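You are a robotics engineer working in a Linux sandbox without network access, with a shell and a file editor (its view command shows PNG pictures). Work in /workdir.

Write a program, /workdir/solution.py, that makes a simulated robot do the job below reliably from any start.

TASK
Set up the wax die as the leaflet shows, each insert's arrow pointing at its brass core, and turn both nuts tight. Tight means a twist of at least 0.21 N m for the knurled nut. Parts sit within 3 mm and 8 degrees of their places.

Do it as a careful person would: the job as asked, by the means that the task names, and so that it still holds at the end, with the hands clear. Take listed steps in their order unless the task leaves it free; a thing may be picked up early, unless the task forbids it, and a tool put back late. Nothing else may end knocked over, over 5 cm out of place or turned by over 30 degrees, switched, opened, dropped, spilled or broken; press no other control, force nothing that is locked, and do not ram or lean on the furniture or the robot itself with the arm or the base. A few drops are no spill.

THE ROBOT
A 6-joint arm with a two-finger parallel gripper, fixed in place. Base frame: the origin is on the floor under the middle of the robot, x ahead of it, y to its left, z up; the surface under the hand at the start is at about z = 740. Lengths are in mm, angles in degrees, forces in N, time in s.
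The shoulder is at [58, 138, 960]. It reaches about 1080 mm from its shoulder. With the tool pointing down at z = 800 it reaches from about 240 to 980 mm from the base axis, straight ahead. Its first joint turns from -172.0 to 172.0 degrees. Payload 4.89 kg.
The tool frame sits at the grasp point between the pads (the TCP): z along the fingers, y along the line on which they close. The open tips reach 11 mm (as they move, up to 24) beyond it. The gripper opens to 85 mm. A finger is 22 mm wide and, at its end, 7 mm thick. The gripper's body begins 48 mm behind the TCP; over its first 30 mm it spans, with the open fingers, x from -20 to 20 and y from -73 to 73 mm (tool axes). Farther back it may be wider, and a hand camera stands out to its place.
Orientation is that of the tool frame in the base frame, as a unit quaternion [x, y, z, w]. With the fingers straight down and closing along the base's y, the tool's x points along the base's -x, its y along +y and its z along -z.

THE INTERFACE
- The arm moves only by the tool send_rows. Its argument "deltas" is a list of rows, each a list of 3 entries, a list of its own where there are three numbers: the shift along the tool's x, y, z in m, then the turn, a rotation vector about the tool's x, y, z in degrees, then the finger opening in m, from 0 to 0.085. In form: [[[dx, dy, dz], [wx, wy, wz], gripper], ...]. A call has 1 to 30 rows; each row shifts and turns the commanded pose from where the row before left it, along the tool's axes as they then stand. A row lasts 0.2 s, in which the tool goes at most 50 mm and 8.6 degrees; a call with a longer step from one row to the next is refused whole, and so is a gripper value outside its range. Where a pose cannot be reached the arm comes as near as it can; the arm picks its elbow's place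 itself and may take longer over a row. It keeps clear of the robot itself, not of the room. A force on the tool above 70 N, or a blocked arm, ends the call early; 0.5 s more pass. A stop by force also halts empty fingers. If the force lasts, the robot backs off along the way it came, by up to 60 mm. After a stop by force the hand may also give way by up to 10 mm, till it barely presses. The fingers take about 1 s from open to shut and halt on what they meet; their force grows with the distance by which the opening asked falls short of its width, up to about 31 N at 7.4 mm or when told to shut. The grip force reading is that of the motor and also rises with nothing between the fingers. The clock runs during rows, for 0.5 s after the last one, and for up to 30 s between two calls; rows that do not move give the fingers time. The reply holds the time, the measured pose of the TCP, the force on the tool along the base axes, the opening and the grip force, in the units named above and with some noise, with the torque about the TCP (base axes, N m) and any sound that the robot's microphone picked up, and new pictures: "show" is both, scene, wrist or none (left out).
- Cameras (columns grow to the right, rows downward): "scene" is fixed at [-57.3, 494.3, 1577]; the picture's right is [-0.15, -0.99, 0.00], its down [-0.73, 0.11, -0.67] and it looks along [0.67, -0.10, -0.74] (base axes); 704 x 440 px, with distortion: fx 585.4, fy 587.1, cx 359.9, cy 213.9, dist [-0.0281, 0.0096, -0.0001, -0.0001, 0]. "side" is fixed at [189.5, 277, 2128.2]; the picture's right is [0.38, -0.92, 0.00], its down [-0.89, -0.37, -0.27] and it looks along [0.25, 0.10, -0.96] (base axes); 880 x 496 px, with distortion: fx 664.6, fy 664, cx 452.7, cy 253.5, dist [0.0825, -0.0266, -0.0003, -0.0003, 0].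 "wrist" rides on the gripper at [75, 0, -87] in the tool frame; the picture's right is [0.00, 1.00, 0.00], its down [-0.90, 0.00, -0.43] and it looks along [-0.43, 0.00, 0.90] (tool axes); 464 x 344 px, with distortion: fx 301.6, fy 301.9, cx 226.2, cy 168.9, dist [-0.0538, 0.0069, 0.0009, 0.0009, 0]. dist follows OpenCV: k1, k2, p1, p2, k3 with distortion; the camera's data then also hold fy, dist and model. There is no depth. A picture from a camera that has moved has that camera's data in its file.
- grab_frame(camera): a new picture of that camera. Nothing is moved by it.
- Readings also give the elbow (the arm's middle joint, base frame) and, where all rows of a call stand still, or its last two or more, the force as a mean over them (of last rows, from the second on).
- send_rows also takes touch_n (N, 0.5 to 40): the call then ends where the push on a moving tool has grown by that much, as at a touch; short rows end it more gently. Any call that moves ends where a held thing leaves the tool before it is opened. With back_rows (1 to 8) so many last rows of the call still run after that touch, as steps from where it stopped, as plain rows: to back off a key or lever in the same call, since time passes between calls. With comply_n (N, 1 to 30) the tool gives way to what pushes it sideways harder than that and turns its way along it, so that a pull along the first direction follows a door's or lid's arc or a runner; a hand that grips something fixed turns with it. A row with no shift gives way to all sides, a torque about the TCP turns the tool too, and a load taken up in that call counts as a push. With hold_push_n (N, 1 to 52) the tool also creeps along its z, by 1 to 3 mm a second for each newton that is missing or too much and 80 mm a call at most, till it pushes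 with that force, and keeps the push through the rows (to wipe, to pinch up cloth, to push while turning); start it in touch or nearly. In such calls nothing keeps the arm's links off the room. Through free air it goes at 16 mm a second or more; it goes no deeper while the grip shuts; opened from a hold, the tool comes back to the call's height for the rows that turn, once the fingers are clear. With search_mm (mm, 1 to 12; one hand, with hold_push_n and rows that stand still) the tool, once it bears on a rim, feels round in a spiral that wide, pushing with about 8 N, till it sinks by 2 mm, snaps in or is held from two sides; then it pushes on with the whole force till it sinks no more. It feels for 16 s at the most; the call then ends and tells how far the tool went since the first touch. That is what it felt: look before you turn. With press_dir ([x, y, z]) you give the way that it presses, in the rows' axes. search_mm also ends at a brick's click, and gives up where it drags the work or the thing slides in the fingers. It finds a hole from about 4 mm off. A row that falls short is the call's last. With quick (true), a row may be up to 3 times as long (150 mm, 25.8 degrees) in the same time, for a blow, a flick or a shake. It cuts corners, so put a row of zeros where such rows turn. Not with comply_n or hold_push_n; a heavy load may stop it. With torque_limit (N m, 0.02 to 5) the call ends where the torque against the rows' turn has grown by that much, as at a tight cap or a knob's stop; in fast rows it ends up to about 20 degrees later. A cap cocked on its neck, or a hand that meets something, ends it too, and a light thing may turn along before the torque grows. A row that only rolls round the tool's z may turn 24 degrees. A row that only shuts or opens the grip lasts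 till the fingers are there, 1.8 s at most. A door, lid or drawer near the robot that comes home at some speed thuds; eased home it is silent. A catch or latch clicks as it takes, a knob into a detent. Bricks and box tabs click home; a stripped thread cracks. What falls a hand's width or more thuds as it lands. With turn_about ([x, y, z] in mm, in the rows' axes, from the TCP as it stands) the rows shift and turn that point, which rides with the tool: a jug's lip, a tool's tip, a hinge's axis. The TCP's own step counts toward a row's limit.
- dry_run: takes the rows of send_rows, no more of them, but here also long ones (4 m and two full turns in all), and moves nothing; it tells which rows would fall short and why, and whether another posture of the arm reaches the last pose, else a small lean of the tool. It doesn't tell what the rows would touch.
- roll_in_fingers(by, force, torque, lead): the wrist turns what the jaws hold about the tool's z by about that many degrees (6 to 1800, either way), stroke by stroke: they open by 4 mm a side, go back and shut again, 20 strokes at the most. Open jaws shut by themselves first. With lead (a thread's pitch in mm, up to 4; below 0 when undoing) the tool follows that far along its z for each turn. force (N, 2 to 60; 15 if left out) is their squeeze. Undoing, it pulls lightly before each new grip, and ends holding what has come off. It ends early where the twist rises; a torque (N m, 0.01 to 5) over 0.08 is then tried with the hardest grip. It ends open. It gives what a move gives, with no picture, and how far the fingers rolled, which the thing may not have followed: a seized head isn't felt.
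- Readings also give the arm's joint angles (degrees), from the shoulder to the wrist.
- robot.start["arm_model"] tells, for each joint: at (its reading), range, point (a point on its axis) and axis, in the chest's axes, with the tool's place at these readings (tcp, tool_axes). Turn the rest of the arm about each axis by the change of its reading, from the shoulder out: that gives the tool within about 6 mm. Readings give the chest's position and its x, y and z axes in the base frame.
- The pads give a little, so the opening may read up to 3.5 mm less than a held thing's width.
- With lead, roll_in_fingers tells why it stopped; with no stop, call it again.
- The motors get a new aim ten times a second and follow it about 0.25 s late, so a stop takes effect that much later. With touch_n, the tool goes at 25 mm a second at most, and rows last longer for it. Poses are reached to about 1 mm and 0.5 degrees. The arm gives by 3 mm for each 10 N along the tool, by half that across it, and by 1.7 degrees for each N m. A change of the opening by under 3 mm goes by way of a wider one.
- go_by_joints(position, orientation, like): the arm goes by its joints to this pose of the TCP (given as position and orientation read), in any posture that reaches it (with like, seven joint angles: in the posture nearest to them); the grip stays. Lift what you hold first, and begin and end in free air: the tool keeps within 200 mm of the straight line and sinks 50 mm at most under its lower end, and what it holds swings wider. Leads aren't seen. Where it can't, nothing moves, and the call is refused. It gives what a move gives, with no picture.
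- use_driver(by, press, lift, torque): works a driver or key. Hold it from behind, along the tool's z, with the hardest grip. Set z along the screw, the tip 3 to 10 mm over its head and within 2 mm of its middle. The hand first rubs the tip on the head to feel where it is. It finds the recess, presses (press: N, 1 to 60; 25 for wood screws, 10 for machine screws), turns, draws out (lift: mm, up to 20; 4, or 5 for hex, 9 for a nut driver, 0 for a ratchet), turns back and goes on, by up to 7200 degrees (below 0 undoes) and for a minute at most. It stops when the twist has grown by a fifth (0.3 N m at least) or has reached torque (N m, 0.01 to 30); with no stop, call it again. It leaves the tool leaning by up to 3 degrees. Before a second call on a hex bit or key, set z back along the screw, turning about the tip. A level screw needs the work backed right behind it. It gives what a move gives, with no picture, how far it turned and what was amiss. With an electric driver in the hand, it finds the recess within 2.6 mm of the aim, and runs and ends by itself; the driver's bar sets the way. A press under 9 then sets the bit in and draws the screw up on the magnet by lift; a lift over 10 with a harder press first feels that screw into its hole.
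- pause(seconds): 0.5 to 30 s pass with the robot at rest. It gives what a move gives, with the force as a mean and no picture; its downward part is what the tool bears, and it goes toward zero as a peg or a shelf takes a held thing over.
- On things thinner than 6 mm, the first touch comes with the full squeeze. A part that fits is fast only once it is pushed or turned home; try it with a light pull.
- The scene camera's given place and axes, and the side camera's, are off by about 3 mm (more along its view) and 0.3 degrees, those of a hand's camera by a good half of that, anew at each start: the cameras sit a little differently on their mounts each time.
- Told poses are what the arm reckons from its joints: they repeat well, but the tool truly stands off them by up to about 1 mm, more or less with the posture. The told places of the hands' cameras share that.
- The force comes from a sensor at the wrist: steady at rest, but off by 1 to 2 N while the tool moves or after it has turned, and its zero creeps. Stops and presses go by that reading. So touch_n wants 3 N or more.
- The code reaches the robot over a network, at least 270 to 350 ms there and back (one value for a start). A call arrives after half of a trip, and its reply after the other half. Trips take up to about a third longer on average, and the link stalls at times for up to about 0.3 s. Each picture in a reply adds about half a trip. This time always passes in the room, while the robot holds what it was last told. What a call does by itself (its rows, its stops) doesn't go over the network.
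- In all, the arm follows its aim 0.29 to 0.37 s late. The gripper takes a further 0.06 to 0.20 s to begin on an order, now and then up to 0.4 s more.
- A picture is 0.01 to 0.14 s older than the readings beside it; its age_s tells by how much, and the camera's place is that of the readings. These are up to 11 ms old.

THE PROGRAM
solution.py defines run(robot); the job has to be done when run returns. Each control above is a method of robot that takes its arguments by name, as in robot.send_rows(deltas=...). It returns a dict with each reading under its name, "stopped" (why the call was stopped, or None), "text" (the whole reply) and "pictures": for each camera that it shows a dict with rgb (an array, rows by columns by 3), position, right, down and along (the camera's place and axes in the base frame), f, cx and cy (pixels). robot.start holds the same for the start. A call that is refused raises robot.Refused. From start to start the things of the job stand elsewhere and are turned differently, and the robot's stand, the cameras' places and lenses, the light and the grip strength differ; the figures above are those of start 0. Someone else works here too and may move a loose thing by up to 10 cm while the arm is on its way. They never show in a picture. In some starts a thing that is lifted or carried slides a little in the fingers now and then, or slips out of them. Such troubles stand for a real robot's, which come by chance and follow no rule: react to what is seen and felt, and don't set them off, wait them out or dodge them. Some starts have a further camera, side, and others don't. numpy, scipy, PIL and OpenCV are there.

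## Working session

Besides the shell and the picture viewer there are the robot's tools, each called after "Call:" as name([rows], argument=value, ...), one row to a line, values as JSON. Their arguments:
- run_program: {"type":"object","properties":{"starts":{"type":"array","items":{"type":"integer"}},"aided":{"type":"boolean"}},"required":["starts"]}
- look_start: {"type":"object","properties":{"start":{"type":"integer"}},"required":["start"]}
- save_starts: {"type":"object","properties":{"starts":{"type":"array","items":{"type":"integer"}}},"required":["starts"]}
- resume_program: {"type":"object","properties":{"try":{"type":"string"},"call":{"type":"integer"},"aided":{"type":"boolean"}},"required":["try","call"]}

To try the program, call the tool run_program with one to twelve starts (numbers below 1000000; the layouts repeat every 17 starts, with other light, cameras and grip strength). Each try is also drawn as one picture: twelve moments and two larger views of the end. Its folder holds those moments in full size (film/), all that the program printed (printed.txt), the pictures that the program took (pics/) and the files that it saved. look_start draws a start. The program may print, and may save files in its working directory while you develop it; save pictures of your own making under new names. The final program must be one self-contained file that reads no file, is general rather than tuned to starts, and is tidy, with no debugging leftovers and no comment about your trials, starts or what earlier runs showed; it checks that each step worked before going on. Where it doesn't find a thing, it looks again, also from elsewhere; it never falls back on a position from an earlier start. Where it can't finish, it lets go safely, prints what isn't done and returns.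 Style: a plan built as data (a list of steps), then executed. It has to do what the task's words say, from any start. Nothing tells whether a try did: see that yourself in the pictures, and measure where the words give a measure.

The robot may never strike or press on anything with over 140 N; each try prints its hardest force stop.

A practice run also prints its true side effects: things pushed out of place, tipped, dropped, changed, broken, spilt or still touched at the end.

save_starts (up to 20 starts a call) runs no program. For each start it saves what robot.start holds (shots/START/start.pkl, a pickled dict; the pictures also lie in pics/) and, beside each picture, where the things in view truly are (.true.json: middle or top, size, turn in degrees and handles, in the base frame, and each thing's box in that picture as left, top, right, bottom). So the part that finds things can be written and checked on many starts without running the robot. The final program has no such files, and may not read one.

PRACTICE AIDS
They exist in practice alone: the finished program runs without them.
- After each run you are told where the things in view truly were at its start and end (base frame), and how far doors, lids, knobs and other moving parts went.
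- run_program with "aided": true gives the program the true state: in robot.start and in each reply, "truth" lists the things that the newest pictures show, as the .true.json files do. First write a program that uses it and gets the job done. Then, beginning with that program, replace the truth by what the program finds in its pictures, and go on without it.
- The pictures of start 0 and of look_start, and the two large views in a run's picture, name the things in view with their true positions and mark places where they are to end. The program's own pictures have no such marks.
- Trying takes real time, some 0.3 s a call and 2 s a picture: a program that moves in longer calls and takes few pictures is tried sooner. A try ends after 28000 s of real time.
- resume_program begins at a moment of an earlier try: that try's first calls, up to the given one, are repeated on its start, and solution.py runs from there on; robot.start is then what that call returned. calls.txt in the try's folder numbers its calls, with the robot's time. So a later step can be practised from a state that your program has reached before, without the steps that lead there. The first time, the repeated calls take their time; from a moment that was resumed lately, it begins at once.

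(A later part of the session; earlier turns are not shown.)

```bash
        arm.lower(self.carried().middle[2] - seat[2, 3] + 2, 1.0, 5)
        for _ in range(6):
            arm.reading = self.robot.roll_in_fingers(by=1800, force=15, torque=0.3, lead=1.25)
            if "twist" in arm.reading["text"]:
                break
        self.let_go()

    def seated(self, step):
        """The part as a fresh look shows it in its seat, or None."""
        bench = self.bench
        seat = self.seats(step)[0]
        sunk = max(0.0, -step.foot) if step.kind is not BUSH else 12
        views = [self.eyes.look_at(seat[:3, 3], swerve, 190, 28) for swerve in (-40, 40)]
        part = Thing(step.kind, seat, sunk)
        part = judged(fit(part, views, (1, 1, 4, 1, 1, 2), (5, 3, 2, 1), bench.fixtures()), views, bench.fixtures())
        return part

    def carry_out(self, step):
        bench, seats = self.bench, self.seats(step)
        for _ in range(8):
            try:
                part, views = self.eyes.find(step.kind, lambda p: (bench.direct_grasp(p, seats) is None, -p.score))
                grasp = bench.direct_grasp(part, seats) or bench.staging_grasp(part, self.free_spot())
                if grasp is None:
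                    raise Trouble(f"the {step.kind.name} can't be gripped where it is")
                self.pick_up(grasp, views)
                if grasp.stand is not None:
                    self.stand(grasp.stand)
                    continue
                (self.screw_on if step.kind is NUT else self.insert)(step)
                bench.fitted.append(self.seated(step))
                return
            except Trouble as trouble:
                print(f"{step.title}: {trouble}")
                raise


PLAN = [
    Step("first ring core", CORE, (-25, 0), 0, -12),
    Step("second ring core", CORE, (25, 0), 0, -12),
    Step("first head insert", INSERT, (-25, -18.25), 0, -14, yaws=(0,)),
    Step("second head insert", INSERT, (25, 18.25), 0, -14, yaws=(180,)),
    Step("first guide dowel", DOWEL, (-47, 16), 0, -16),
    Step("second guide dowel", DOWEL, (47, -16), 0, -16),
    Step("upper die half", UPPER_HALF, (0, 0), 34, 0, yaws=(0, 180)),
    Step("nozzle bush", BUSH, (0, 0), 16, 4),
    Step("first knurled nut", NUT, (-68, 0), 34, 16),
    Step("second knurled nut", NUT, (68, 0), 34, 16),
]


def run(robot):
    fitter = Fitter(robot)
    fitter.get_ready()
    for step in PLAN:
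        fitter.carry_out(step)
E
python3 - <<'E'
p='src/30_vision.py'; s=open(p).read()
a=s.index('def judged'); b=s.index('    if thing.kind in (CORE, BUSH) and thing.tilt')
s=s[:a]+'''def edge_support(thing, views, others=(), top_only=False):
    """The share of a thing's edges that the views show in their places."""
    shares = []
    for view in views:
        points, found, _, weight, distinct = match_edges(thing, view, 1.5, others, top_only)
        miss = np.linalg.norm(view.project(apply(thing.pose, points)) - found, axis=1)
        allowed = max(1.0, 0.6 * view.scale(thing.middle))
        shares.append((weight * distinct * ramp(miss, 2 * allowed, allowed)).sum() / max(weight.sum(), 3))
    return np.mean(shares)


def judged(thing, views, others=()):
    """The thing with its score: how far the views bear out its edges and its colours."""
    score = float(np.mean([np.sqrt(edge_support(thing, [view], others))
                           * likeness(thing, view, thing.middle[None])[0] for view in views]))
'''+s[b:]
a=s.index('def sightings'); b=s.index('def find_pattern')
s=s[:a]+'''def sightings(view, material, least, most, height):
    """Places, at a height over the bench, of the patches of a material with an area in the given range."""
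    mask = (view.maps[material] * view.free > 0.5).astype(np.uint8)
    _, _, stats, middles = cv2.connectedComponentsWithStats(cv2.morphologyEx(mask, cv2.MORPH_OPEN, np.ones((2, 2))))
    places = [view.point_at(middle, BENCH_Z + height) for middle in middles[1:]]
    return [place for place, area in zip(places, stats[1:, cv2.CC_STAT_AREA])
            if least < area / view.scale(place) ** 2 < most]


def bench_grid(middle, extent):
    steps = np.arange(-extent, extent, CELL)
    return np.stack(np.meshgrid(middle[0] + steps, middle[1] + steps, [BENCH_Z]), -1)[:, :, 0]


def plan_of(views, material, grid):
    """How much each point of a grid looks like a material, over the views that show it."""
    seen = sum(view.read(view.free, grid) for view in views)
    return sum(view.read(view.maps[material] * view.free, grid) for view in views) / np.maximum(seen, 1)


def mat_outline(views, middle):
    grid = bench_grid(middle, 760)
    mask = cv2.morphologyEx((plan_of(views, "mat", grid) > 0.5).astype(np.uint8), cv2.MORPH_OPEN, np.ones((9, 9)))
    return cv2.convexHull(grid[mask > 0][:, :2].astype(np.float32))


'''+s[b:]
a=s.index('    cell = 4.0\n'); b=s.index('    best = (0.0, np.eye(4))')
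s=s[:a]+'''    grid = bench_grid(middle, extent)
    plans = [plan_of(views, material, grid + height * EZ) for material, height, *_ in patches]
'''+s[b:]
s=s.replace('/ cell)','/ CELL)').replace('* cell]','* CELL]').replace("of the bench mat\n","of the bench mat\nCELL = 4.0                              # of plans of the bench\n")
open(p,'w').write(s)
p='src/10_geometry.py'; s=open(p).read()
s=s.replace('''    def distance(self''','''    def grown(self, margin):
        return Solid(self.size + 2 * margin, is_round=self.is_round, frame=self.pose)

    def distance(self''')
open(p,'w').write(s)
p='src/20_shapes.py'; s=open(p).read()
s=s.replace('DIE = Kind(','PARTS = (CORE, INSERT, DOWEL, UPPER_HALF, BUSH, NUT)\nDIE = Kind(')
open(p,'w').write(s)
open('src/00_head.py','a').write('''

class Missing(Trouble):
    """A part can't be found, however hard it is looked for."""
''')
E
sed -i 's/Solid(solid.size + 2, frame=solid.pose).corners()/solid.grown(1).corners()/' src/30_vision.py
cat > devtail.py <<'E'


# ---- DEV
import pickle,time,traceback,builtins
np.set_printoptions(suppress=True,precision=2,linewidth=220)
_LOG=[];_REC=[];_S={}
def log(*a): _LOG.append(' '.join(str(x) for x in a))
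def print(*a): log('PRINT',*a); builtins.print(*a)
def _t(th): return f"{th.kind.name.split()[-1]}{th.middle.round(1)} t{th.tilt:.1f} y{bearing(th.pose[:3,0]):.1f} s{th.score:.2f}"
def _p(P): return f"{P[:3,3].round(2)} r{rotvec_of(P[:3,:3]).round(1)}"
class _Robot:
    def __init__(s,r): s.r=r; s.start=r.start; s.Refused=r.Refused; s.n=0
    def __getattr__(s,name):
        def f(**kw):
            r=getattr(s.r,name)(**kw); s.n+=1; _S['n']=s.n
            if name=='grab_frame': _S['truth']=r.get('truth'); return r
            extra=[l for l in r['text'].split('\n') if l.split(':')[0] not in('time','position','orientation','ft_force','mean force','ft_torque','opening','finger_force','joint angles','elbow',"joints allow a turn about the tool's z of",'chest position','chest axes')]
            o={k:v for k,v in kw.items() if k!='deltas'}
            log('   ' if o or extra else '     .',f"#{s.n} t{r['time']}",name[:4],o,r['position'],'F',r.get('mean force') or r['ft_force'],'M',r['ft_torque'],'o',r['opening'],r['finger_force'],' | '.join(extra).replace("the force on the tool changed by as much as was asked; the commanded pose now lies on the row's line, as far along as the tool got",'touch'))
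            return r
        return f
def _wrap(cls,name,after=None,before=None):
    g=getattr(cls,name,None)
    if g is None: return
    def f(self,*a,**k):
        b=before(self,*a) if before else None
        r=g(self,*a,**k)
        if after: after(self,r,b,*a)
        return r
    setattr(cls,name,f)
def _dump(th): return None if th is None else (th.kind.name,th.pose.copy(),th.sunk,th.score)
def _snap(self,v,b):
    F=_S['F'];B=self.bench
    _REC.append(dict(n=_S['n'],rgb=cv2.imencode('.png',v.rgb)[1],told=v.told,focus=v.focus,centre=v.centre,dist=v.distortion,tool=self.arm.pose,opening=self.arm.reading['opening'],held=_dump(F.held),truth=_S.get('truth'),who=[f.name for f in traceback.extract_stack() if f.name!='f'][-6:-1],fitted=[_dump(t) for t in B.fitted] if B else []))
_wrap(Eyes,'snap',_snap)
_wrap(Eyes,'calibrate',lambda s,r,b:log('CALIB',_t(s.bench.die),s.wrist.mount,s.wrist.cast,edge_support(s.bench.die,r,top_only=True).round(2)))
_wrap(Eyes,'survey',lambda s,r,b,*a:log('SURVEY',f'{time.process_time()-b:.0f}s','; '.join(_t(t) for t in s.bench.loose),'hints',[(k.name.split()[-1],*p[:2].round().astype(int).tolist()) for k,p in s.hints],'clutter',len(s.bench.clutter)),lambda s,*a:time.process_time())
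_wrap(Eyes,'inspect',lambda s,r,b,k,p:log(' inspect',k.name,p.round(),'->',r and _t(r[0])))
def _tr(kind,pos):
    T=[t for t in _S.get('truth') or [] if t['name']==kind.name]
    if not T: return ''
    t=min(T,key=lambda t:np.linalg.norm(t['centre']-pos)); return f"TRUE-est {t['centre']-pos} tilt {t['tilt']} yaw {t['yaw']}"
_wrap(Fitter,'pick_up',None,lambda s,g,v:log(' pick',_t(g.part),'yaw/lean',*[np.round(x) for x in yaw_and_lean(g.hand[:3,:3])],f'w{g.width} o{g.opening} gap{g.gap:.1f} cost{g.cost:.1f}','STAGE' if g.stand is not None else '',_tr(g.part.kind,g.part.middle)))
_wrap(Fitter,'look_at_held',lambda s,r,b,*a:log(' held',f"#{_S['n']}",s.held.middle,'change',s.held.middle-b[:3,3],rotvec_of(s.held.pose[:3,:3]@b[:3,:3].T),f's{s.held.score:.2f}',_tr(s.held.kind,s.carried().middle)),lambda s,*a:s.held.pose.copy())
_wrap(Fitter,'bring_over',lambda s,r,b,st,*a:log(' over: foot miss',(apply(s.carried().pose,-st.kind.height/2*EZ)-apply(r,(st.mouth-st.foot-st.kind.height/2)*EZ)),rotvec_of(s.carried().pose[:3,:3]@r[:3,:3].T),'yaw',round(yaw_and_lean(s.arm.pose[:3,:3])[0])))
_wrap(Fitter,'let_go',None,lambda s,*a:s.held and log(' let go: foot in die',local(s.bench.die.pose,apply(s.carried().pose,-s.held.kind.height/2*EZ))-15*EZ))
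_wrap(Fitter,'seated',lambda s,r,b,st,*a:log(' seated',r and (_t(r),local(s.seats(st)[0],r.middle),_tr(st.kind,r.middle))))
_wrap(Fitter,'carry_out',None,lambda s,st:log('STEP',st.title,f"#{_S['n']} cpu {time.process_time():.0f}"))
_wrap(Fitter,'__init__',lambda s,*a:_S.update(F=s))
_run=run
def run(robot):
    t=time.time()
    try: _run(_Robot(robot))
    except Exception: print(traceback.format_exc()[-700:])
    finally:
        open('log.txt','w').write('\n'.join(_LOG)+'\n'); E=_S['F'].eyes;B=E.bench
        pickle.dump(dict(rec=_REC,mount=E.wrist.mount,cast=E.wrist.cast,die=B and B.die.pose,block=B and B.block and B.block.pose,leaflet=B and B.leaflet,mat=B and B.mat,start={k:v for k,v in robot.start.items()}),open('rec.pkl','wb'))
        builtins.print(f'real {time.time()-t:.0f} cpu {time.process_time():.0f}')
E
cat > build.sh <<'E'
#!/bin/bash
cd /workdir; cat src/*.py > solution.py; [ "$1" != final ] && cat devtail.py >> solution.py; [ -n "$2" ] && cat $2 >> solution.py; python3 -c "import solution"
E
chmod +x build.sh; ./build.sh; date
```

```text
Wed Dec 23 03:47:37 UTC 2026
```

Call:
run_program(starts=[0], aided=true)

```text
start 0: the program ran to its end; ended at 1054 s after 284 calls; force stops 0; side effects: none; picture: runs/009_start0/film.png
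truly, at the start (base frame, mm): ring core middle [504.0, 722.0, 757.0], turned -146.0 degrees; guide dowel middle [553.0, 219.0, 756.0], turned -144.0 degrees; head insert middle [438.0, 652.0, 756.0], turned 176.0 degrees; ring core middle [481.0, 690.0, 757.0], turned -31.0 degrees; guide dowel middle [610.0, 270.0, 756.0], turned -115.0 degrees; head insert middle [648.0, 512.0, 756.0], turned 101.0 degrees; upper die half middle [461.0, 334.0, 748.0], turned -34.0 degrees; nozzle bush middle [586.0, 522.0, 752.0], turned -120.0 degrees; knurled nut middle [571.0, 148.0, 748.0], turned 65.0 degrees; knurled nut middle [794.0, 136.0, 748.0], turned 61.0 degrees
truly, at the end (base frame, mm): ring core middle [601.0, 411.0, 773.0], turned -151.0 degrees; guide dowel middle [597.0, 437.0, 772.0], turned 113.0 degrees; head insert middle [649.0, 388.0, 772.0], turned -45.0 degrees; ring core middle [637.0, 375.0, 773.0], turned -25.0 degrees; guide dowel middle [641.0, 348.0, 772.0], turned -40.0 degrees; head insert middle [588.0, 397.0, 772.0], turned 135.0 degrees; upper die half middle [619.0, 393.0, 778.0], turned 135.0 degrees; nozzle bush middle [618.0, 393.0, 786.0], turned 166.0 degrees; knurled nut middle [571.0, 441.0, 794.0], turned 31.0 degrees; knurled nut middle [667.0, 344.0, 794.0], turned 27.0 degrees; leaflet middle [803.0, 591.0, 873.0], turned -46.0 degrees; parts block middle [481.0, 559.0, 749.0], turned -45.0 degrees
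No ring core where one was expected; looking over the bench again
real 1166 cpu 252
```

```bash
cd /workdir; grep -v '^     \.' $(ls -d runs/*|tail -1)/log.txt | cut -c1-700
```

```text
CALIB half[618.4 391.4 755. ] t0.0 y-44.8 s0.00 [-1.38 -0.9   2.34 -0.03  0.02 -0.25] [ 0.03 -0.  ] 0.94
SURVEY 119s nut[570.2 146.4 748.1] t0.0 y-0.0 s0.85; half[460.3 332.9 747.9] t0.3 y145.7 s0.80; bush[585.5 520.5 752.4] t0.1 y-0.0 s0.80; nut[792.9 134.7 748.1] t0.0 y0.0 s0.77; insert[647.8 511.6 755.7] t0.0 y-80.2 s0.72; dowel[552.6 217.7 756. ] t0.1 y0.0 s0.69; core[480.4 689.  757.3] t0.1 y0.0 s0.68; core[503.  720.6 757.4] t0.0 y-0.0 s0.68; dowel[610.3 269.2 756. ] t0.0 y-0.0 s0.61; insert[437.1 651.8 755.6] t0.1 y1.6 s0.51; dowel[1099.7   86.3  746.2] t82.2 y54.9 s0.51; dowel[ 85.1 802.8 743.7] t86.9 y136.2 s0.49; dowel[372.4 916.2 742.1] t91.2 y-45.6 s0.48; dowel[1070.2   56.6  746.2] t87.6 y45.7 s0.47; nut[278.6 866.9 751.2] t80.2 y149.3 s0.44; dowel[919.8 -95.3 744.8] t85.3 y54.0 s0
STEP first ring core #32 cpu 128
 inspect ring core [480. 689. 757.] -> core[503.7 721.2 757.2] t0.0 y0.0 s0.72
 pick core[503.7 721.2 757.2] t0.0 y0.0 s0.72 yaw/lean 50.0 [-0. -0.  0.] w20 o32 gap20.2 cost0.0  TRUE-est [ 0.27  0.81 -0.16] tilt 0 yaw -146.0
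    #41 t122.8 send {'touch_n': 6} [504.0, 720.9, 809.9] F [0.1, 1.3, 0.3] M [-0.17, 0.01, 0.01] o 31.6 0.0 
    #42 t125.7 send {'touch_n': 5} [504.0, 721.2, 784.0] F [0.1, -0.6, 0.3] M [0.09, 0.02, 0.01] o 31.6 0.1 
 held #46 [ 0.18  0.04 27.12] change [-0.16  0.04 -0.02] [ 0.13  0.16 -0.  ] s0.00 TRUE-est [ 0.21  0.58 -0.17] tilt 1 yaw -151.0
 over: foot miss [-0.11  0.4   4.48] [-0.12  0.18 -0.03] yaw 45
    #48 t142.2 send {'touch_n': 6} [601.2, 409.6, 800.3] F [-0.5, -0.2, -0.3] M [0.04, -0.06, 0.01] o 19.0 31.4 stopped in row 24: touch
 let go: foot in die [-25.08   0.62 -13.82]
 seated ('core[600.6 409.2 773.4] t0.4 y-44.9 s0.62', array([-0.13,  0.12, -1.58]), 'TRUE-est [ 0.35  1.83 -0.42] tilt 0 yaw -151.0')
STEP second ring core #55 cpu 135
PRINT No ring core where one was expected; looking over the bench again
SURVEY 81s nut[570.4 146.2 748.1] t0.0 y-0.0 s0.88; half[460.1 333.2 747.6] t0.1 y145.8 s0.87; nut[793.3 134.8 747.7] t0.0 y0.0 s0.80; bush[585.5 520.7 752. ] t0.0 y-0.0 s0.78; dowel[552.9 217.9 755.4] t0.0 y-0.0 s0.73; dowel[610.3 269.6 755.3] t0.0 y0.0 s0.70; core[436.9 772.7 756.7] t0.0 y0.0 s0.67; dowel[ 54.7 834.  744.2] t88.7 y134.9 s0.57; insert[648.  511.7 755.6] t0.0 y-85.0 s0.55; dowel[1101.3   86.9  745.2] t79.9 y55.4 s0.52; insert[437.  652.1 755.5] t0.1 y0.6 s0.50; dowel[1078.5   64.2  745.6] t85.7 y46.1 s0.49; dowel[109.5 778.  743.6] t89.6 y135.5 s0.48; dowel[920.4 -94.6 745.5] t83.5 y54.3 s0.48; dowel[372.  915.3 743.2] t83.7 y147.0 s0.48 hints [('nut', 279, 867), ('dowel', 2
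 inspect ring core [437. 773. 757.] -> core[437.  772.5 757.2] t0.0 y0.0 s0.72
 pick core[437.  772.5 757.2] t0.0 y0.0 s0.72 yaw/lean 50.0 [ 0.  0. -0.] w20 o32 gap20.2 cost0.0  TRUE-est [ 1.    0.47 -0.24] tilt 0 yaw -21.0
    #80 t238.8 send {'touch_n': 6} [437.4, 772.3, 810.0] F [1.0, 0.5, 1.1] M [-0.09, 0.15, -0.01] o 32.3 0.1 
    #81 t241.8 send {'touch_n': 5} [437.1, 772.6, 784.4] F [-0.2, -0.6, -0.9] M [0.09, -0.02, 0.01] o 32.3 0.0 
 held #85 [-0.12  0.03 27.23] change [-0.18  0.03 -0.03] [0.2  0.27 0.  ] s0.00 TRUE-est [0.24 0.59 0.43] tilt 1 yaw -25.0
 over: foot miss [-0.38 -0.1   3.56] [-0.1  -0.14  0.18] yaw 45
    #87 t259.1 send {'touch_n': 6} [636.1, 373.8, 800.3] F [0.3, 0.1, 0.2] M [0.0, 0.02, 0.0] o 19.7 30.7 stopped in row 23: touch
 let go: foot in die [ 24.8    0.36 -13.94]
 seated ('core[636.2 373.7 773. ] t0.4 y-44.8 s0.62', array([ 0.07,  0.07, -2.03]), 'TRUE-est [0.79 1.28 0.01] tilt 0 yaw -25.0')
STEP first head insert #94 cpu 221
 inspect head insert [648. 512. 756.] -> insert[647.8 511.2 756.4] t0.0 y-80.3 s0.71
 pick insert[647.8 511.2 756.4] t0.0 y-80.3 s0.71 yaw/lean 10.0 [ 0.  0. -0.] w18 o30 gap20.4 cost0.3  TRUE-est [ 0.18  0.79 -0.45] tilt 0 yaw 101.0
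    #101 t291.1 send {'touch_n': 6} [645.3, 510.4, 809.0] F [0.3, 0.1, 0.6] M [-0.03, 0.05, -0.01] o 29.6 0.0 
    #104 t296.8 send {'touch_n': 5} [646.7, 511.0, 784.7] F [-0.3, 0.7, 0.1] M [-0.11, -0.03, 0.0] o 29.6 0.0 
 held #108 [-0.56 -0.14 28.51] change [ 0.46 -0.14  0.05] [-0.03 -0.2  -0.01] s0.00 TRUE-est [0.59 1.35 0.3 ] tilt 1 yaw 136.0
 over: foot miss [ 0.32 -0.5   3.9 ] [-0.1   0.14 -0.21] yaw 45
    #111 t313.6 send {'touch_n': 6} [587.6, 395.6, 800.9] F [-0.5, -0.6, 0.5] M [0.11, -0.07, 0.0] o 18.0 31.1 stopped in row 23: touch
 let go: foot in die [-24.67 -18.16 -13.6 ]
 seated ('insert[587.8 395.9 771.8] t0.3 y-44.8 s0.28', array([ 0.13, -0.11, -0.19]), 'TRUE-est [0.2  1.13 0.2 ] tilt 0 yaw 136.0')
STEP second head insert #118 cpu 222
 inspect head insert [437. 652. 755.] -> insert[437.1 651.4 756.2] t0.1 y-2.1 s0.78
 pick insert[437.1 651.4 756.2] t0.1 y-2.1 s0.78 yaw/lean 88.0 [-0. -0.  0.] w18 o30 gap20.2 cost0.4  TRUE-est [ 0.88  0.61 -0.23] tilt 0 yaw 176.0
    #125 t343.2 send {'touch_n': 6} [437.2, 649.2, 807.6] F [0.0, -0.1, 1.1] M [0.0, -0.01, 0.01] o 30.3 0.2 
    #127 t347.4 send {'touch_n': 5} [436.8, 650.3, 784.0] F [0.3, 0.6, -1.0] M [-0.09, 0.06, 0.01] o 30.3 0.0 
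 held #132 [-2.72  0.22 27.86] change [-1.7   0.22 -0.12] [0.05 0.46 0.01] s0.00 TRUE-est [ 0.48  0.95 -0.34] tilt 0 yaw -46.0
 over: foot miss [-0.52  0.42  4.34] [ 0.08 -0.25  0.01] yaw -135
    #134 t368.2 send {'touch_n': 6} [651.0, 389.4, 800.1] F [0.4, 0.0, 0.4] M [0.01, 0.05, 0.01] o 18.0 31.1 stopped in row 23: touch
 let go: foot in die [ 24.69  18.81 -13.76]
 seated ('insert[648.6 386.5 772.1] t0.1 y134.9 s0.51', array([0.19, 0.39, 0.03]), 'TRUE-est [ 0.43  1.48 -0.05] tilt 0 yaw -46.0')
STEP first guide dowel #141 cpu 224
 inspect guide dowel [553. 218. 755.] -> dowel[552.9 217.6 755.7] t0.0 y-0.0 s0.78
 pick dowel[552.9 217.6 755.7] t0.0 y-0.0 s0.78 yaw/lean 50.0 [ 0.  0. -0.] w8 o20 gap20.7 cost0.0  TRUE-est [0.09 1.42 0.32] tilt 0 yaw -144.0
    #148 t404.4 send {'touch_n': 6} [552.6, 217.7, 807.5] F [0.2, -0.6, -0.2] M [0.08, 0.04, 0.0] o 20.1 0.0 
    #149 t407.1 send {'touch_n': 5} [553.2, 218.0, 784.9] F [-0.1, 0.7, 0.2] M [-0.11, -0.01, 0.0] o 20.1 0.1 
 held #153 [ 0.39  0.01 29.31] change [-0.01  0.01 -0.  ] [ 0.07  0.1  -0.  ] s0.00 TRUE-est [ 0.46 -1.22  0.61] tilt 1 yaw 111.0
 over: foot miss [ 0.12 -0.15  4.69] [ 0.06  0.08 -0.08] yaw -55
    #155 t421.6 send {'touch_n': 6} [596.9, 435.5, 815.1] F [0.1, 0.0, -0.9] M [0.0, 0.02, 0.0] o 8.2 30.9 stopped in row 10: touch
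    #156 t429.4 send {'hold_push_n': 10, 'search_mm': 3} [596.0, 438.4, 800.5] F [0.13, 0.0, 6.55] M [0.01, 0.06, 0.0] o 8.2 30.8 the tool went since the first touch: [-1.2, 2.9, -14.6] | stopped in row 10: it sank and bears again, or is held from two sides; the commanded pose is now the measured one
    #157 t431.2 send {'touch_n': 6} [596.1, 438.5, 800.5] F [0.2, 0.4, 0.7] M [-0.04, 0.01, 0.0] o 8.2 30.6 stopped in row 4: touch
 let go: foot in die [-48.91  17.77 -14.81]
 seated ('dowel[596.4 435.8 771.7] t0.1 y-44.8 s0.63', array([ 0.07, -0.06,  1.69]), 'TRUE-est [0.65 1.25 0.31] tilt 0 yaw 113.0')
STEP second guide dowel #164 cpu 229
 inspect guide dowel [610. 270. 755.] -> dowel[610.2 269.1 755.8] t0.0 y-0.0 s0.77
 pick dowel[610.2 269.1 755.8] t0.0 y-0.0 s0.77 yaw/lean 50.0 [ 0.  0. -0.] w8 o20 gap20.8 cost0.0  TRUE-est [-0.23  0.87  0.18] tilt 0 yaw -115.0
    #171 t464.8 send {'touch_n': 6} [610.6, 269.3, 807.1] F [-0.4, 0.1, -0.1] M [-0.03, -0.04, -0.01] o 20.4 0.0 
    #172 t467.4 send {'touch_n': 5} [610.9, 269.4, 785.0] F [-0.1, 0.2, 0.3] M [-0.03, -0.02, -0.01] o 20.4 0.0 
 held #176 [ 0.13  0.54 29.18] change [-0.54  0.54 -0.  ] [ 0.03  0.03 -0.  ] s0.00 TRUE-est [-0.24  1.22  0.28] tilt 1 yaw -40.0
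 over: foot miss [ 0.09 -0.4   4.11] [-0.08 -0.24 -0.13] yaw 125
    #180 t486.6 send {'touch_n': 6} [641.3, 346.9, 801.2] F [-1.7, 1.1, 0.3] M [-0.08, -0.24, 0.0] o 8.2 31.1 stopped in row 23: touch
 let go: foot in die [ 47.76 -15.76 -13.99]
 seated ('dowel[640.2 346.4 771.8] t0.1 y-44.8 s0.68', array([ 0.2 , -0.47,  1.76]), 'TRUE-est [0.77 1.61 0.22] tilt 0 yaw -40.0')
STEP upper die half #187 cpu 233
 inspect upper die half [460. 333. 748.] -> half[460.  333.4 747.9] t0.1 y145.9 s0.92
 pick half[460.  333.4 747.9] t0.1 y145.9 s0.92 yaw/lean -34.0 [ 0. -0.  0.] w54 o66 gap3.8 cost1.3  TRUE-est [0.97 0.57 0.14] tilt 0 yaw -34.0
    #194 t526.3 send {'touch_n': 6} [459.7, 333.7, 788.8] F [0.0, 0.9, 0.1] M [-0.11, 0.0, 0.0] o 66.0 0.1 
    #195 t529.1 send {'touch_n': 5} [459.8, 333.8, 764.4] F [-0.7, -0.6, -0.2] M [0.08, -0.11, 0.01] o 66.0 0.1 
 held #199 [-0.59  1.4  16.77] change [-0.21  1.4  -0.27] [ 0.1  -0.09  0.16] s0.00 TRUE-est [0.14 1.33 0.15] tilt 0 yaw 135.0
 over: foot miss [0.16 0.22 3.74] [ 0.08  0.23 -0.18] yaw 135
    #202 t550.6 send {'touch_n': 6} [620.0, 392.6, 802.1] F [-0.4, -0.5, -3.8] M [0.05, -0.02, 0.01] o 54.1 30.3 
    #203 t554.0 send {'touch_n': 6} [620.1, 392.7, 794.7] F [0.5, 0.3, -2.7] M [-0.02, 0.11, 0.02] o 54.1 30.5 stopped in row 12: touch
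 let go: foot in die [-0.38  0.68 -0.06]
 seated ('half[619.1 391.9 777.9] t0.4 y-45.0 s0.71', array([ 0.11,  0.93, -0.09]), 'TRUE-est [-0.11  1.06  0.08] tilt 0 yaw 135.0')
STEP nozzle bush #210 cpu 239
 inspect nozzle bush [585. 521. 752.] -> bush[585.8 521.1 752.1] t0.0 y-0.0 s0.85
 pick bush[585.8 521.1 752.1] t0.0 y-0.0 s0.85 yaw/lean 50.0 [ 0.  0. -0.] w22 o34 gap14.1 cost0.0  TRUE-est [ 0.15  0.91 -0.11] tilt 0 yaw -120.0
    #217 t588.9 send {'touch_n': 6} [585.7, 520.9, 800.0] F [-0.4, -0.5, 0.5] M [0.07, -0.07, 0.0] o 34.0 0.1 
    #218 t591.5 send {'touch_n': 5} [586.0, 521.0, 777.8] F [0.1, -0.1, 0.5] M [0.0, 0.02, 0.01] o 34.0 0.0 
 held #222 [-0.25 -0.01 25.81] change [-0.23 -0.01 -0.08] [ 0.    0.04 -0.  ] s0.00 TRUE-est [ 0.89 -0.76 -0.09] tilt 0 yaw 166.0
 over: foot miss [-0.49 -0.27  3.98] [0.11 0.13 0.23] yaw -25
    #224 t604.9 send {'touch_n': 6} [618.0, 391.4, 824.0] F [-0.5, -0.1, 0.6] M [0.0, -0.07, 0.01] o 21.8 30.6 stopped in row 9: touch
    #225 t609.8 send {'hold_push_n': 10, 'search_mm': 3} [617.6, 393.4, 811.7] F [-0.7, -0.5, 7.05] M [-0.06, 0.07, 0.0] o 21.8 30.2 the tool went since the first touch: [-0.4, 1.9, -12.0] | stopped in row 10: it sank and bears again, or is held from two sides; the commanded pose is now the measured one
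    #226 t611.6 send {'touch_n': 6} [617.6, 393.5, 811.7] F [0.4, 0.0, -0.5] M [0.03, 0.0, 0.0] o 21.8 31.0 stopped in row 4: touch
 let go: foot in die [-1.92  0.95  3.88]
 seated ('bush[617.7 391.7 786.4] t0.1 y-44.9 s0.62', array([-0.72, -0.21,  0.35]), 'TRUE-est [ 0.28  1.29 -0.36] tilt 0 yaw 166.0')
STEP first knurled nut #233 cpu 243
 inspect knurled nut [570. 146. 748.] -> nut[570.4 146.2 748.1] t0.0 y0.0 s0.73
 pick nut[570.4 146.2 748.1] t0.0 y0.0 s0.73 yaw/lean 50.0 [-0. -0.  0.] w28 o40 gap4.1 cost0.0  TRUE-est [ 0.63  1.8  -0.14] tilt 0 yaw 65.0
    #240 t645.3 send {'touch_n': 6} [570.6, 145.9, 791.0] F [-0.3, -0.5, 0.1] M [0.08, -0.04, -0.01] o 40.1 0.0 
    #242 t649.6 send {'touch_n': 5} [570.8, 146.5, 768.6] F [1.3, 0.3, 0.4] M [-0.06, 0.18, 0.02] o 40.1 0.1 
 held #246 [ 0.33 -0.51 20.34] change [-0.11 -0.51 -0.23] [-0.16 -0.1  -0.  ] s0.00 TRUE-est [ 0.29  1.04 -0.56] tilt 1 yaw 50.0
 over: foot miss [-0.35 -0.42  3.38] [ 0.1  -0.14  0.33] yaw 35
    #248 t664.3 send {'touch_n': 5} [570.0, 439.8, 822.7] F [0.1, 0.1, -0.1] M [0.07, 0.0, 0.0] o 26.9 30.7 stopped in row 15: touch
    #249 t728.8 roll {'by': 1800, 'force': 15, 'torque': 0.3, 'lead': 1.25} [571.3, 440.3, 819.3] F [-0.7, -3.02, -1.85] M [0.51, -0.24, -0.03] o 41.1 0.1 fingers rolled: 1060.0 | strokes: 7
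    #250 t791.6 roll {'by': 1800, 'force': 15, 'torque': 0.3, 'lead': 1.25} [570.9, 440.5, 817.5] F [-0.87, -2.42, -1.3] M [0.4, -0.18, -0.01] o 41.1 0.0 fingers rolled: 900.0 | strokes: 6
    #251 t826.3 roll {'by': 1800, 'force': 15, 'torque': 0.3, 'lead': 1.25} [570.7, 440.3, 817.4] F [-0.58, -0.86, -0.99] M [0.11, -0.15, -0.01] o 41.5 0.1 fingers rolled: 204.0 | strokes: 4 | stopped: the twist at the wrist rose to the torque asked for
 let go: foot in die [-68.21   0.62  19.08]
 seated ('nut[570.1 439.4 794.5] t0.2 y-44.9 s0.33', array([-0.12,  0.07,  0.56]), 'TRUE-est [ 0.88  1.55 -0.54] tilt 0 yaw 31.0')
STEP second knurled nut #258 cpu 248
 inspect knurled nut [793. 135. 748.] -> nut[793.1 135.  748.2] t0.0 y0.0 s0.87
 pick nut[793.1 135.  748.2] t0.0 y0.0 s0.87 yaw/lean 50.0 [ 0.  0. -0.] w28 o40 gap4.2 cost0.0  TRUE-est [ 0.92  0.99 -0.16] tilt 0 yaw 61.0
    #265 t857.7 send {'touch_n': 6} [793.2, 134.9, 792.2] F [0.6, -0.3, 0.1] M [0.05, 0.07, 0.01] o 40.1 0.2 
    #267 t861.9 send {'touch_n': 5} [793.2, 134.8, 768.6] F [-0.4, 0.3, 0.8] M [-0.04, -0.07, -0.01] o 40.1 0.0 
 held #271 [ 0.21 -0.57 19.22] change [ 0.   -0.57 -0.21] [-0.14 -0.1   0.  ] s0.00 TRUE-est [ 1.18  0.67 -0.47] tilt 0 yaw 47.0
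 over: foot miss [-0.37  0.12  4.35] [ 0.14 -0.09 -0.04] yaw 35
    #274 t878.0 send {'touch_n': 5} [665.8, 343.5, 821.5] F [1.1, -0.6, 0.8] M [0.07, 0.09, 0.02] o 27.2 30.2 stopped in row 16: touch
    #275 t942.6 roll {'by': 1800, 'force': 15, 'torque': 0.3, 'lead': 1.25} [667.1, 344.5, 818.5] F [-0.64, -2.27, -1.45] M [0.39, -0.19, -0.02] o 41.1 0.2 fingers rolled: 1070.0 | strokes: 7
    #276 t1005.0 roll {'by': 1800, 'force': 15, 'torque': 0.3, 'lead': 1.25} [667.2, 344.2, 816.6] F [-0.42, -2.69, -1.79] M [0.42, -0.17, -0.03] o 41.1 0.1 fingers rolled: 900.0 | strokes: 6
    #277 t1039.7 roll {'by': 1800, 'force': 15, 'torque': 0.3, 'lead': 1.25} [667.2, 344.5, 816.3] F [0.98, -1.22, -0.65] M [0.18, 0.14, 0.0] o 41.5 0.0 fingers rolled: 203.0 | strokes: 4 | stopped: the twist at the wrist rose to the torque asked for
 let go: foot in die [67.72  0.24 19.06]
 seated ('nut[666.4 343.3 794.2] t0.4 y-44.9 s0.34', array([-0.05, -0.16,  0.15]), 'TRUE-est [ 0.57  0.68 -0.18] tilt 0 yaw 27.0')
```

```bash
cd /workdir && wc -l src/*.py devtail.py dev.py && cat build.sh && cat src/00_head.py src/10_geometry.py src/20_shapes.py
```

```text
   22 src/00_head.py
  127 src/10_geometry.py
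  160 src/20_shapes.py
  368 src/30_vision.py
  122 src/40_arm.py
  204 src/50_bench.py
  377 src/60_job.py
   58 devtail.py
   25 dev.py
 1463 total
#!/bin/bash
cd /workdir; cat src/*.py > solution.py; [ "$1" != final ] && cat devtail.py >> solution.py; [ -n "$2" ] && cat $2 >> solution.py; python3 -c "import solution"
"""Sets up the wax die: cores, inserts, dowels, upper half, bush, and both nuts turned tight.

Lengths are in mm and angles in degrees. A pose is a 4 x 4 matrix in the base frame.
"""
from dataclasses import dataclass, field
from functools import cached_property, lru_cache
from itertools import product

import cv2
import numpy as np
from numpy.linalg import inv
from scipy.spatial.transform import Rotation

BENCH_Z = 740.0


class Trouble(Exception):
    """A step did not work out."""


class Missing(Trouble):
    """A part can't be found, however hard it is looked for."""


# ---------------------------------------------------------------- geometry

EX, EY, EZ = np.eye(3)
FINGERS_DOWN = np.diag([-1.0, 1.0, -1.0])


def unit(v):
    return v / np.maximum(np.linalg.norm(v, axis=-1, keepdims=True), 1e-9)


def ramp(x, zero, one):
    return np.clip((x - zero) / (one - zero), 0, 1)


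def wrap(degrees):
    return (degrees + 180) % 360 - 180


def bearing(v):
    return np.degrees(np.arctan2(v[1], v[0]))


def angle(a, b):
    return np.degrees(np.arccos(np.clip(unit(a) @ unit(b), -1, 1)))


def turn(rotvec):
    """Rotation matrix of a rotation vector in degrees."""
    return cv2.Rodrigues(np.radians(np.asarray(rotvec, float)))[0]


def rotvec_of(matrix):
    return Rotation.from_matrix(matrix).as_rotvec(degrees=True)


def swing(a, b):
    """Rotation vector of the shortest turn from direction a to direction b."""
    return unit(np.cross(a, b)) * angle(a, b)


def pose_of(position=(0, 0, 0), rotation=np.eye(3)):
    pose = np.eye(4)
    pose[:3, :3], pose[:3, 3] = rotation, position
    return pose


def apply(pose, points):
    return np.asarray(points, float) @ pose[:3, :3].T + pose[:3, 3]


def local(pose, points):
    return (np.asarray(points, float) - pose[:3, 3]) @ pose[:3, :3]


def shifted(pose, shift):
    return pose_of(pose[:3, 3] + shift, pose[:3, :3])


def nudged(pose, change):
    """The pose shifted by change[:3] and turned by change[3:], along its own axes."""
    return pose @ pose_of(change[:3], turn(change[3:]))


def apart(a, b):
    """Level distance between two poses."""
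    return np.linalg.norm(a[:2, 3] - b[:2, 3])


def hand_rotation(yaw, lean=np.zeros(3)):
    """Fingers down with the hand camera facing `yaw`, then leant by a level rotation vector."""
    return turn(lean) @ turn(yaw * EZ) @ FINGERS_DOWN


def yaw_and_lean(rotation):
    lean = swing(-EZ, rotation[:, 2])
    return bearing(-(turn(-lean) @ rotation)[:, 0]), lean


class Solid:
    """A box, or a cylinder along its own z."""

    def __init__(self, size, middle=(0, 0, 0), is_round=False, frame=np.eye(4)):
        self.size = np.array(size, float)
        self.is_round = is_round
        self.pose = frame @ pose_of(middle)

    @property
    def top(self):
        return self.pose[2, 3] + self.size[2] / 2

    def at(self, frame):
        return Solid(self.size, is_round=self.is_round, frame=frame @ self.pose)

    def grown(self, margin):
        return Solid(self.size + 2 * margin, is_round=self.is_round, frame=self.pose)

    def distance(self, points):
        """Signed distance of points from the surface."""
        p = np.abs(local(self.pose, points))
        if self.is_round:
            p = np.stack([np.hypot(p[..., 0], p[..., 1]), p[..., 2]], -1)
        q = p - self.size[-p.shape[-1]:] / 2
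        return np.linalg.norm(np.maximum(q, 0), axis=-1) + np.minimum(q.max(-1), 0)

    def corners(self):
        if self.is_round:
            a = np.linspace(0, 2 * np.pi, 24, endpoint=False)
            rim = np.c_[np.cos(a), np.sin(a)]
        else:
            rim = np.array([[1, 1], [-1, 1], [-1, -1], [1, -1]])
        return apply(self.pose, [(x, y, z) * self.size / 2 for z in (-1, 1) for x, y in rim])

    def skin(self, spacing):
        """Points that cover the faces of the box."""
        axes = [np.linspace(-1, 1, int(np.ceil(s / spacing)) + 1) for s in self.size]
        grid = np.stack(np.meshgrid(*axes), -1).reshape(-1, 3)
        return apply(self.pose, grid[np.abs(grid).max(1) == 1] * self.size / 2)


def clearance(points, solids, enough=40.0):
    """Least distance from the points to the solids, counted up to `enough`."""
    middle = points.mean(0)
    radius = np.linalg.norm(points - middle, axis=1).max()
    near = [s for s in solids if s.distance(middle) < radius + enough]
    return min([enough] + [s.distance(points).min() for s in near])


# ---------------------------------------------------------------- shapes of the things

def circle(x, y, diameter):
    a = np.linspace(0, 2 * np.pi, 24, endpoint=False)
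    return np.c_[np.cos(a), np.sin(a)] * diameter / 2 + (x, y)


def oblong(x, y, length, width):
    return np.array([[1, 1], [-1, 1], [-1, -1], [1, -1]]) * (length / 2, width / 2) + (x, y)


def both_ways(*outlines):
    return tuple(side * outline for outline in outlines for side in (1, -1))


def cylinder(diameter, height, middle=(0, 0, 0)):
    return Solid((diameter, diameter, height), middle, is_round=True)


@dataclass(frozen=True, eq=False)
class Kind:
    """A sort of thing. Its frame sits in its middle, with z up when it stands upright."""
    name: str
    size: tuple
    colour: str
    solids: tuple           # the first is the one that bears the top face
    marks: tuple = ()       # outlines on the top face
    bevel: float = 0.0
    bite: float = 0.0       # how far the fingertips reach below the top
    tumbles: tuple = ()     # turns from upright in which it can also rest
    reversible: bool = False  # alike at both ends

    @property
    def height(self):
        return self.size[2]

    @property
    def is_round(self):
        return self.solids[0].is_round


CORE = Kind("ring core", (20, 20, 34), "brass", (cylinder(20, 34),),
            bevel=1.7, bite=14, tumbles=(90 * EY,), reversible=True)
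INSERT = Kind("head insert", (18, 10, 32), "copper", (Solid((18, 10, 32)),),
              marks=(np.array([[0, 4.4], [-6.3, -3.8], [6.3, -3.8]]),),
              bevel=0.5, bite=12, tumbles=(90 * EX, 90 * EY))
DOWEL = Kind("guide dowel", (8, 8, 32), "black", (cylinder(8, 32),),
             bevel=1.3, bite=11, tumbles=(90 * EY,), reversible=True)
BUSH = Kind("nozzle bush", (22, 22, 24), "brass",
            (cylinder(22, 12, (0, 0, 6)), cylinder(10, 12, (0, 0, -6))),
            marks=(circle(0, 0, 13),), bevel=1.4, bite=10, tumbles=(62 * EY, 90 * EY, 180 * EY))
NUT = Kind("knurled nut", (28, 28, 16), "steel", (cylinder(27.5, 16),),
           marks=(circle(0, 0, 8.4),), bite=12, tumbles=(90 * EY,), reversible=True)
UPPER_HALF = Kind("upper die half", (164, 54, 16), "blue", (Solid((164, 54, 16)),),
                  marks=(circle(0, 0, 10.4),) + both_ways(
                      circle(25, 0, 20.8), oblong(25, 18.25, 19, 11), circle(-47, 16, 9),
                      circle(68, 0, 9.4)), bite=12)
PARTS = (CORE, INSERT, DOWEL, UPPER_HALF, BUSH, NUT)
DIE = Kind("lower die half", (164, 54, 30), "steel",
           (Solid((164.4, 54.4, 22), (0, 0, 4)), Solid((220, 96, 8), (0, 0, -11)),
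            cylinder(8, 34, (68, 0, 32)), cylinder(8, 34, (-68, 0, 32)),
            *(cylinder(9, 3, (x, y, -5.5)) for x in (-99, 99) for y in (-37, 37))),
           marks=both_ways(circle(25, 0, 24.2), oblong(25, 18.25, 18.4, 10.4), circle(-47, 16, 8.2)))
BLOCK = Kind("parts block", (210, 104, 18), "wood", (Solid((210, 104, 18)),))
BLOCK_HOLE_DEPTH = 12
LEAFLET_WIDTH = 420
LEAFLET_SOLIDS = (Solid((LEAFLET_WIDTH + 20, 120, 300), (0, 60, 150), frame=pose_of(rotation=turn(-27 * EX))),
                  Solid((LEAFLET_WIDTH + 20, 80, 265), (0, 170, 132)))


@dataclass(eq=False)
class Thing:
    kind: Kind
    pose: np.ndarray
    sunk: float = 0.0       # length of its foot that is hidden in a hole
    score: float = 0.0      # how well the pictures bear it out, 0 to 1

    @property
    def middle(self):
        return self.pose[:3, 3]

    @property
    def tilt(self):
        return angle(self.pose[:3, 2], EZ)

    def moved_to(self, pose):
        return Thing(self.kind, pose, self.sunk, self.score)

    def solids(self):
        """Its solids in the base frame, without what is sunk."""
        result = []
        for solid in self.kind.solids:
            x, y, z = solid.pose[:3, 3]
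            top = z + solid.size[2] / 2
            foot = max(z - solid.size[2] / 2, self.sunk - self.kind.height / 2)
            if top > foot + 0.1:
                size = (*solid.size[:2], top - foot)
                result.append(Solid(size, (x, y, (top + foot) / 2), solid.is_round, self.pose))
        return result

    def on_top(self, outline):
        return apply(self.pose, np.c_[outline, np.full(len(outline), self.kind.height / 2)])

    def shows_top(self, eye):
        return angle(local(self.pose, eye) - self.kind.height / 2 * EZ, EZ) < 80

    def lowest(self):
        return min(solid.corners()[:, 2].min() for solid in Thing(self.kind, self.pose).solids())

    def edges(self, eye, top_only=False):
        """Points, directions and weights along the edges that face the eye."""
        lines = []
        for solid in self.solids()[:1 if top_only else None]:
            slim = solid.size - (0, 0, min(2 * self.kind.bevel, solid.size[2] - 0.05))
            foot, top = np.split(Solid(slim, is_round=solid.is_round, frame=solid.pose).corners(), 2)
            axis = solid.pose[:3, 2]
            following = np.roll(np.arange(len(top)), -1)
            side_seen = (np.cross(top[following] - top, axis) * (eye - top)).sum(1) > 0
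            for i, j in enumerate(following):
                if side_seen[i] or (eye - top[i]) @ axis > 0:
                    lines.append((top[i], top[j], 1.0))
                if top_only:
                    continue
                if side_seen[i] or (eye - foot[i]) @ axis < 0:
                    lines.append((foot[i], foot[j], 0.3 if self.tilt < 30 else 1.0))
                if side_seen[i] != side_seen[j]:
                    lines.append((foot[j], top[j], 0.7))
        if self.shows_top(eye):
            for mark in map(self.on_top, self.kind.marks):
                lines += [(a, b, 1.0) for a, b in zip(mark, np.roll(mark, -1, 0))]
        rows = []
        for a, b, weight in lines:
            length = np.linalg.norm(b - a)
            count = int(np.clip(length / 2, 1, 30))
            rows += [(*(a + (b - a) * k / (count + 1)), *((b - a) / length), weight)
                     for k in range(1, count + 1)]
        rows = np.array(rows)
        return rows[:, :3], rows[:, 3:6], rows[:, 6]


def tip_reach(opening):
    """How far the fingertips stand beyond the TCP."""
    return min(24.0, np.sqrt(57.15 ** 2 - (opening / 2 - 4.9) ** 2) - 32)


def hand_solids(opening):
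    """Fingers, gripper body and hand camera in the tool frame; the first six are the fingers."""
    tip, inner = tip_reach(opening), opening / 2
    fingers = [Solid((width, thickness, length), (0, side * (inner + thickness / 2), tip - back))
               for width, thickness, length, back in ((22, 7, 14, 7), (22, 14, 26, 25), (40, 32, 30, 53))
               for side in (1, -1)]
    return fingers + [Solid((40, 146, 30), (0, 0, -63)), Solid((84, 130, 60), (0, 0, -108)),
                      Solid((100, 100, 170), (0, 0, -220)), Solid((65, 50, 50), (72, 0, -100))]


@lru_cache(None)
def hand_points(opening):
    return np.vstack([s.skin(max(4, s.size.min() / 4)) for s in hand_solids(opening)])
```

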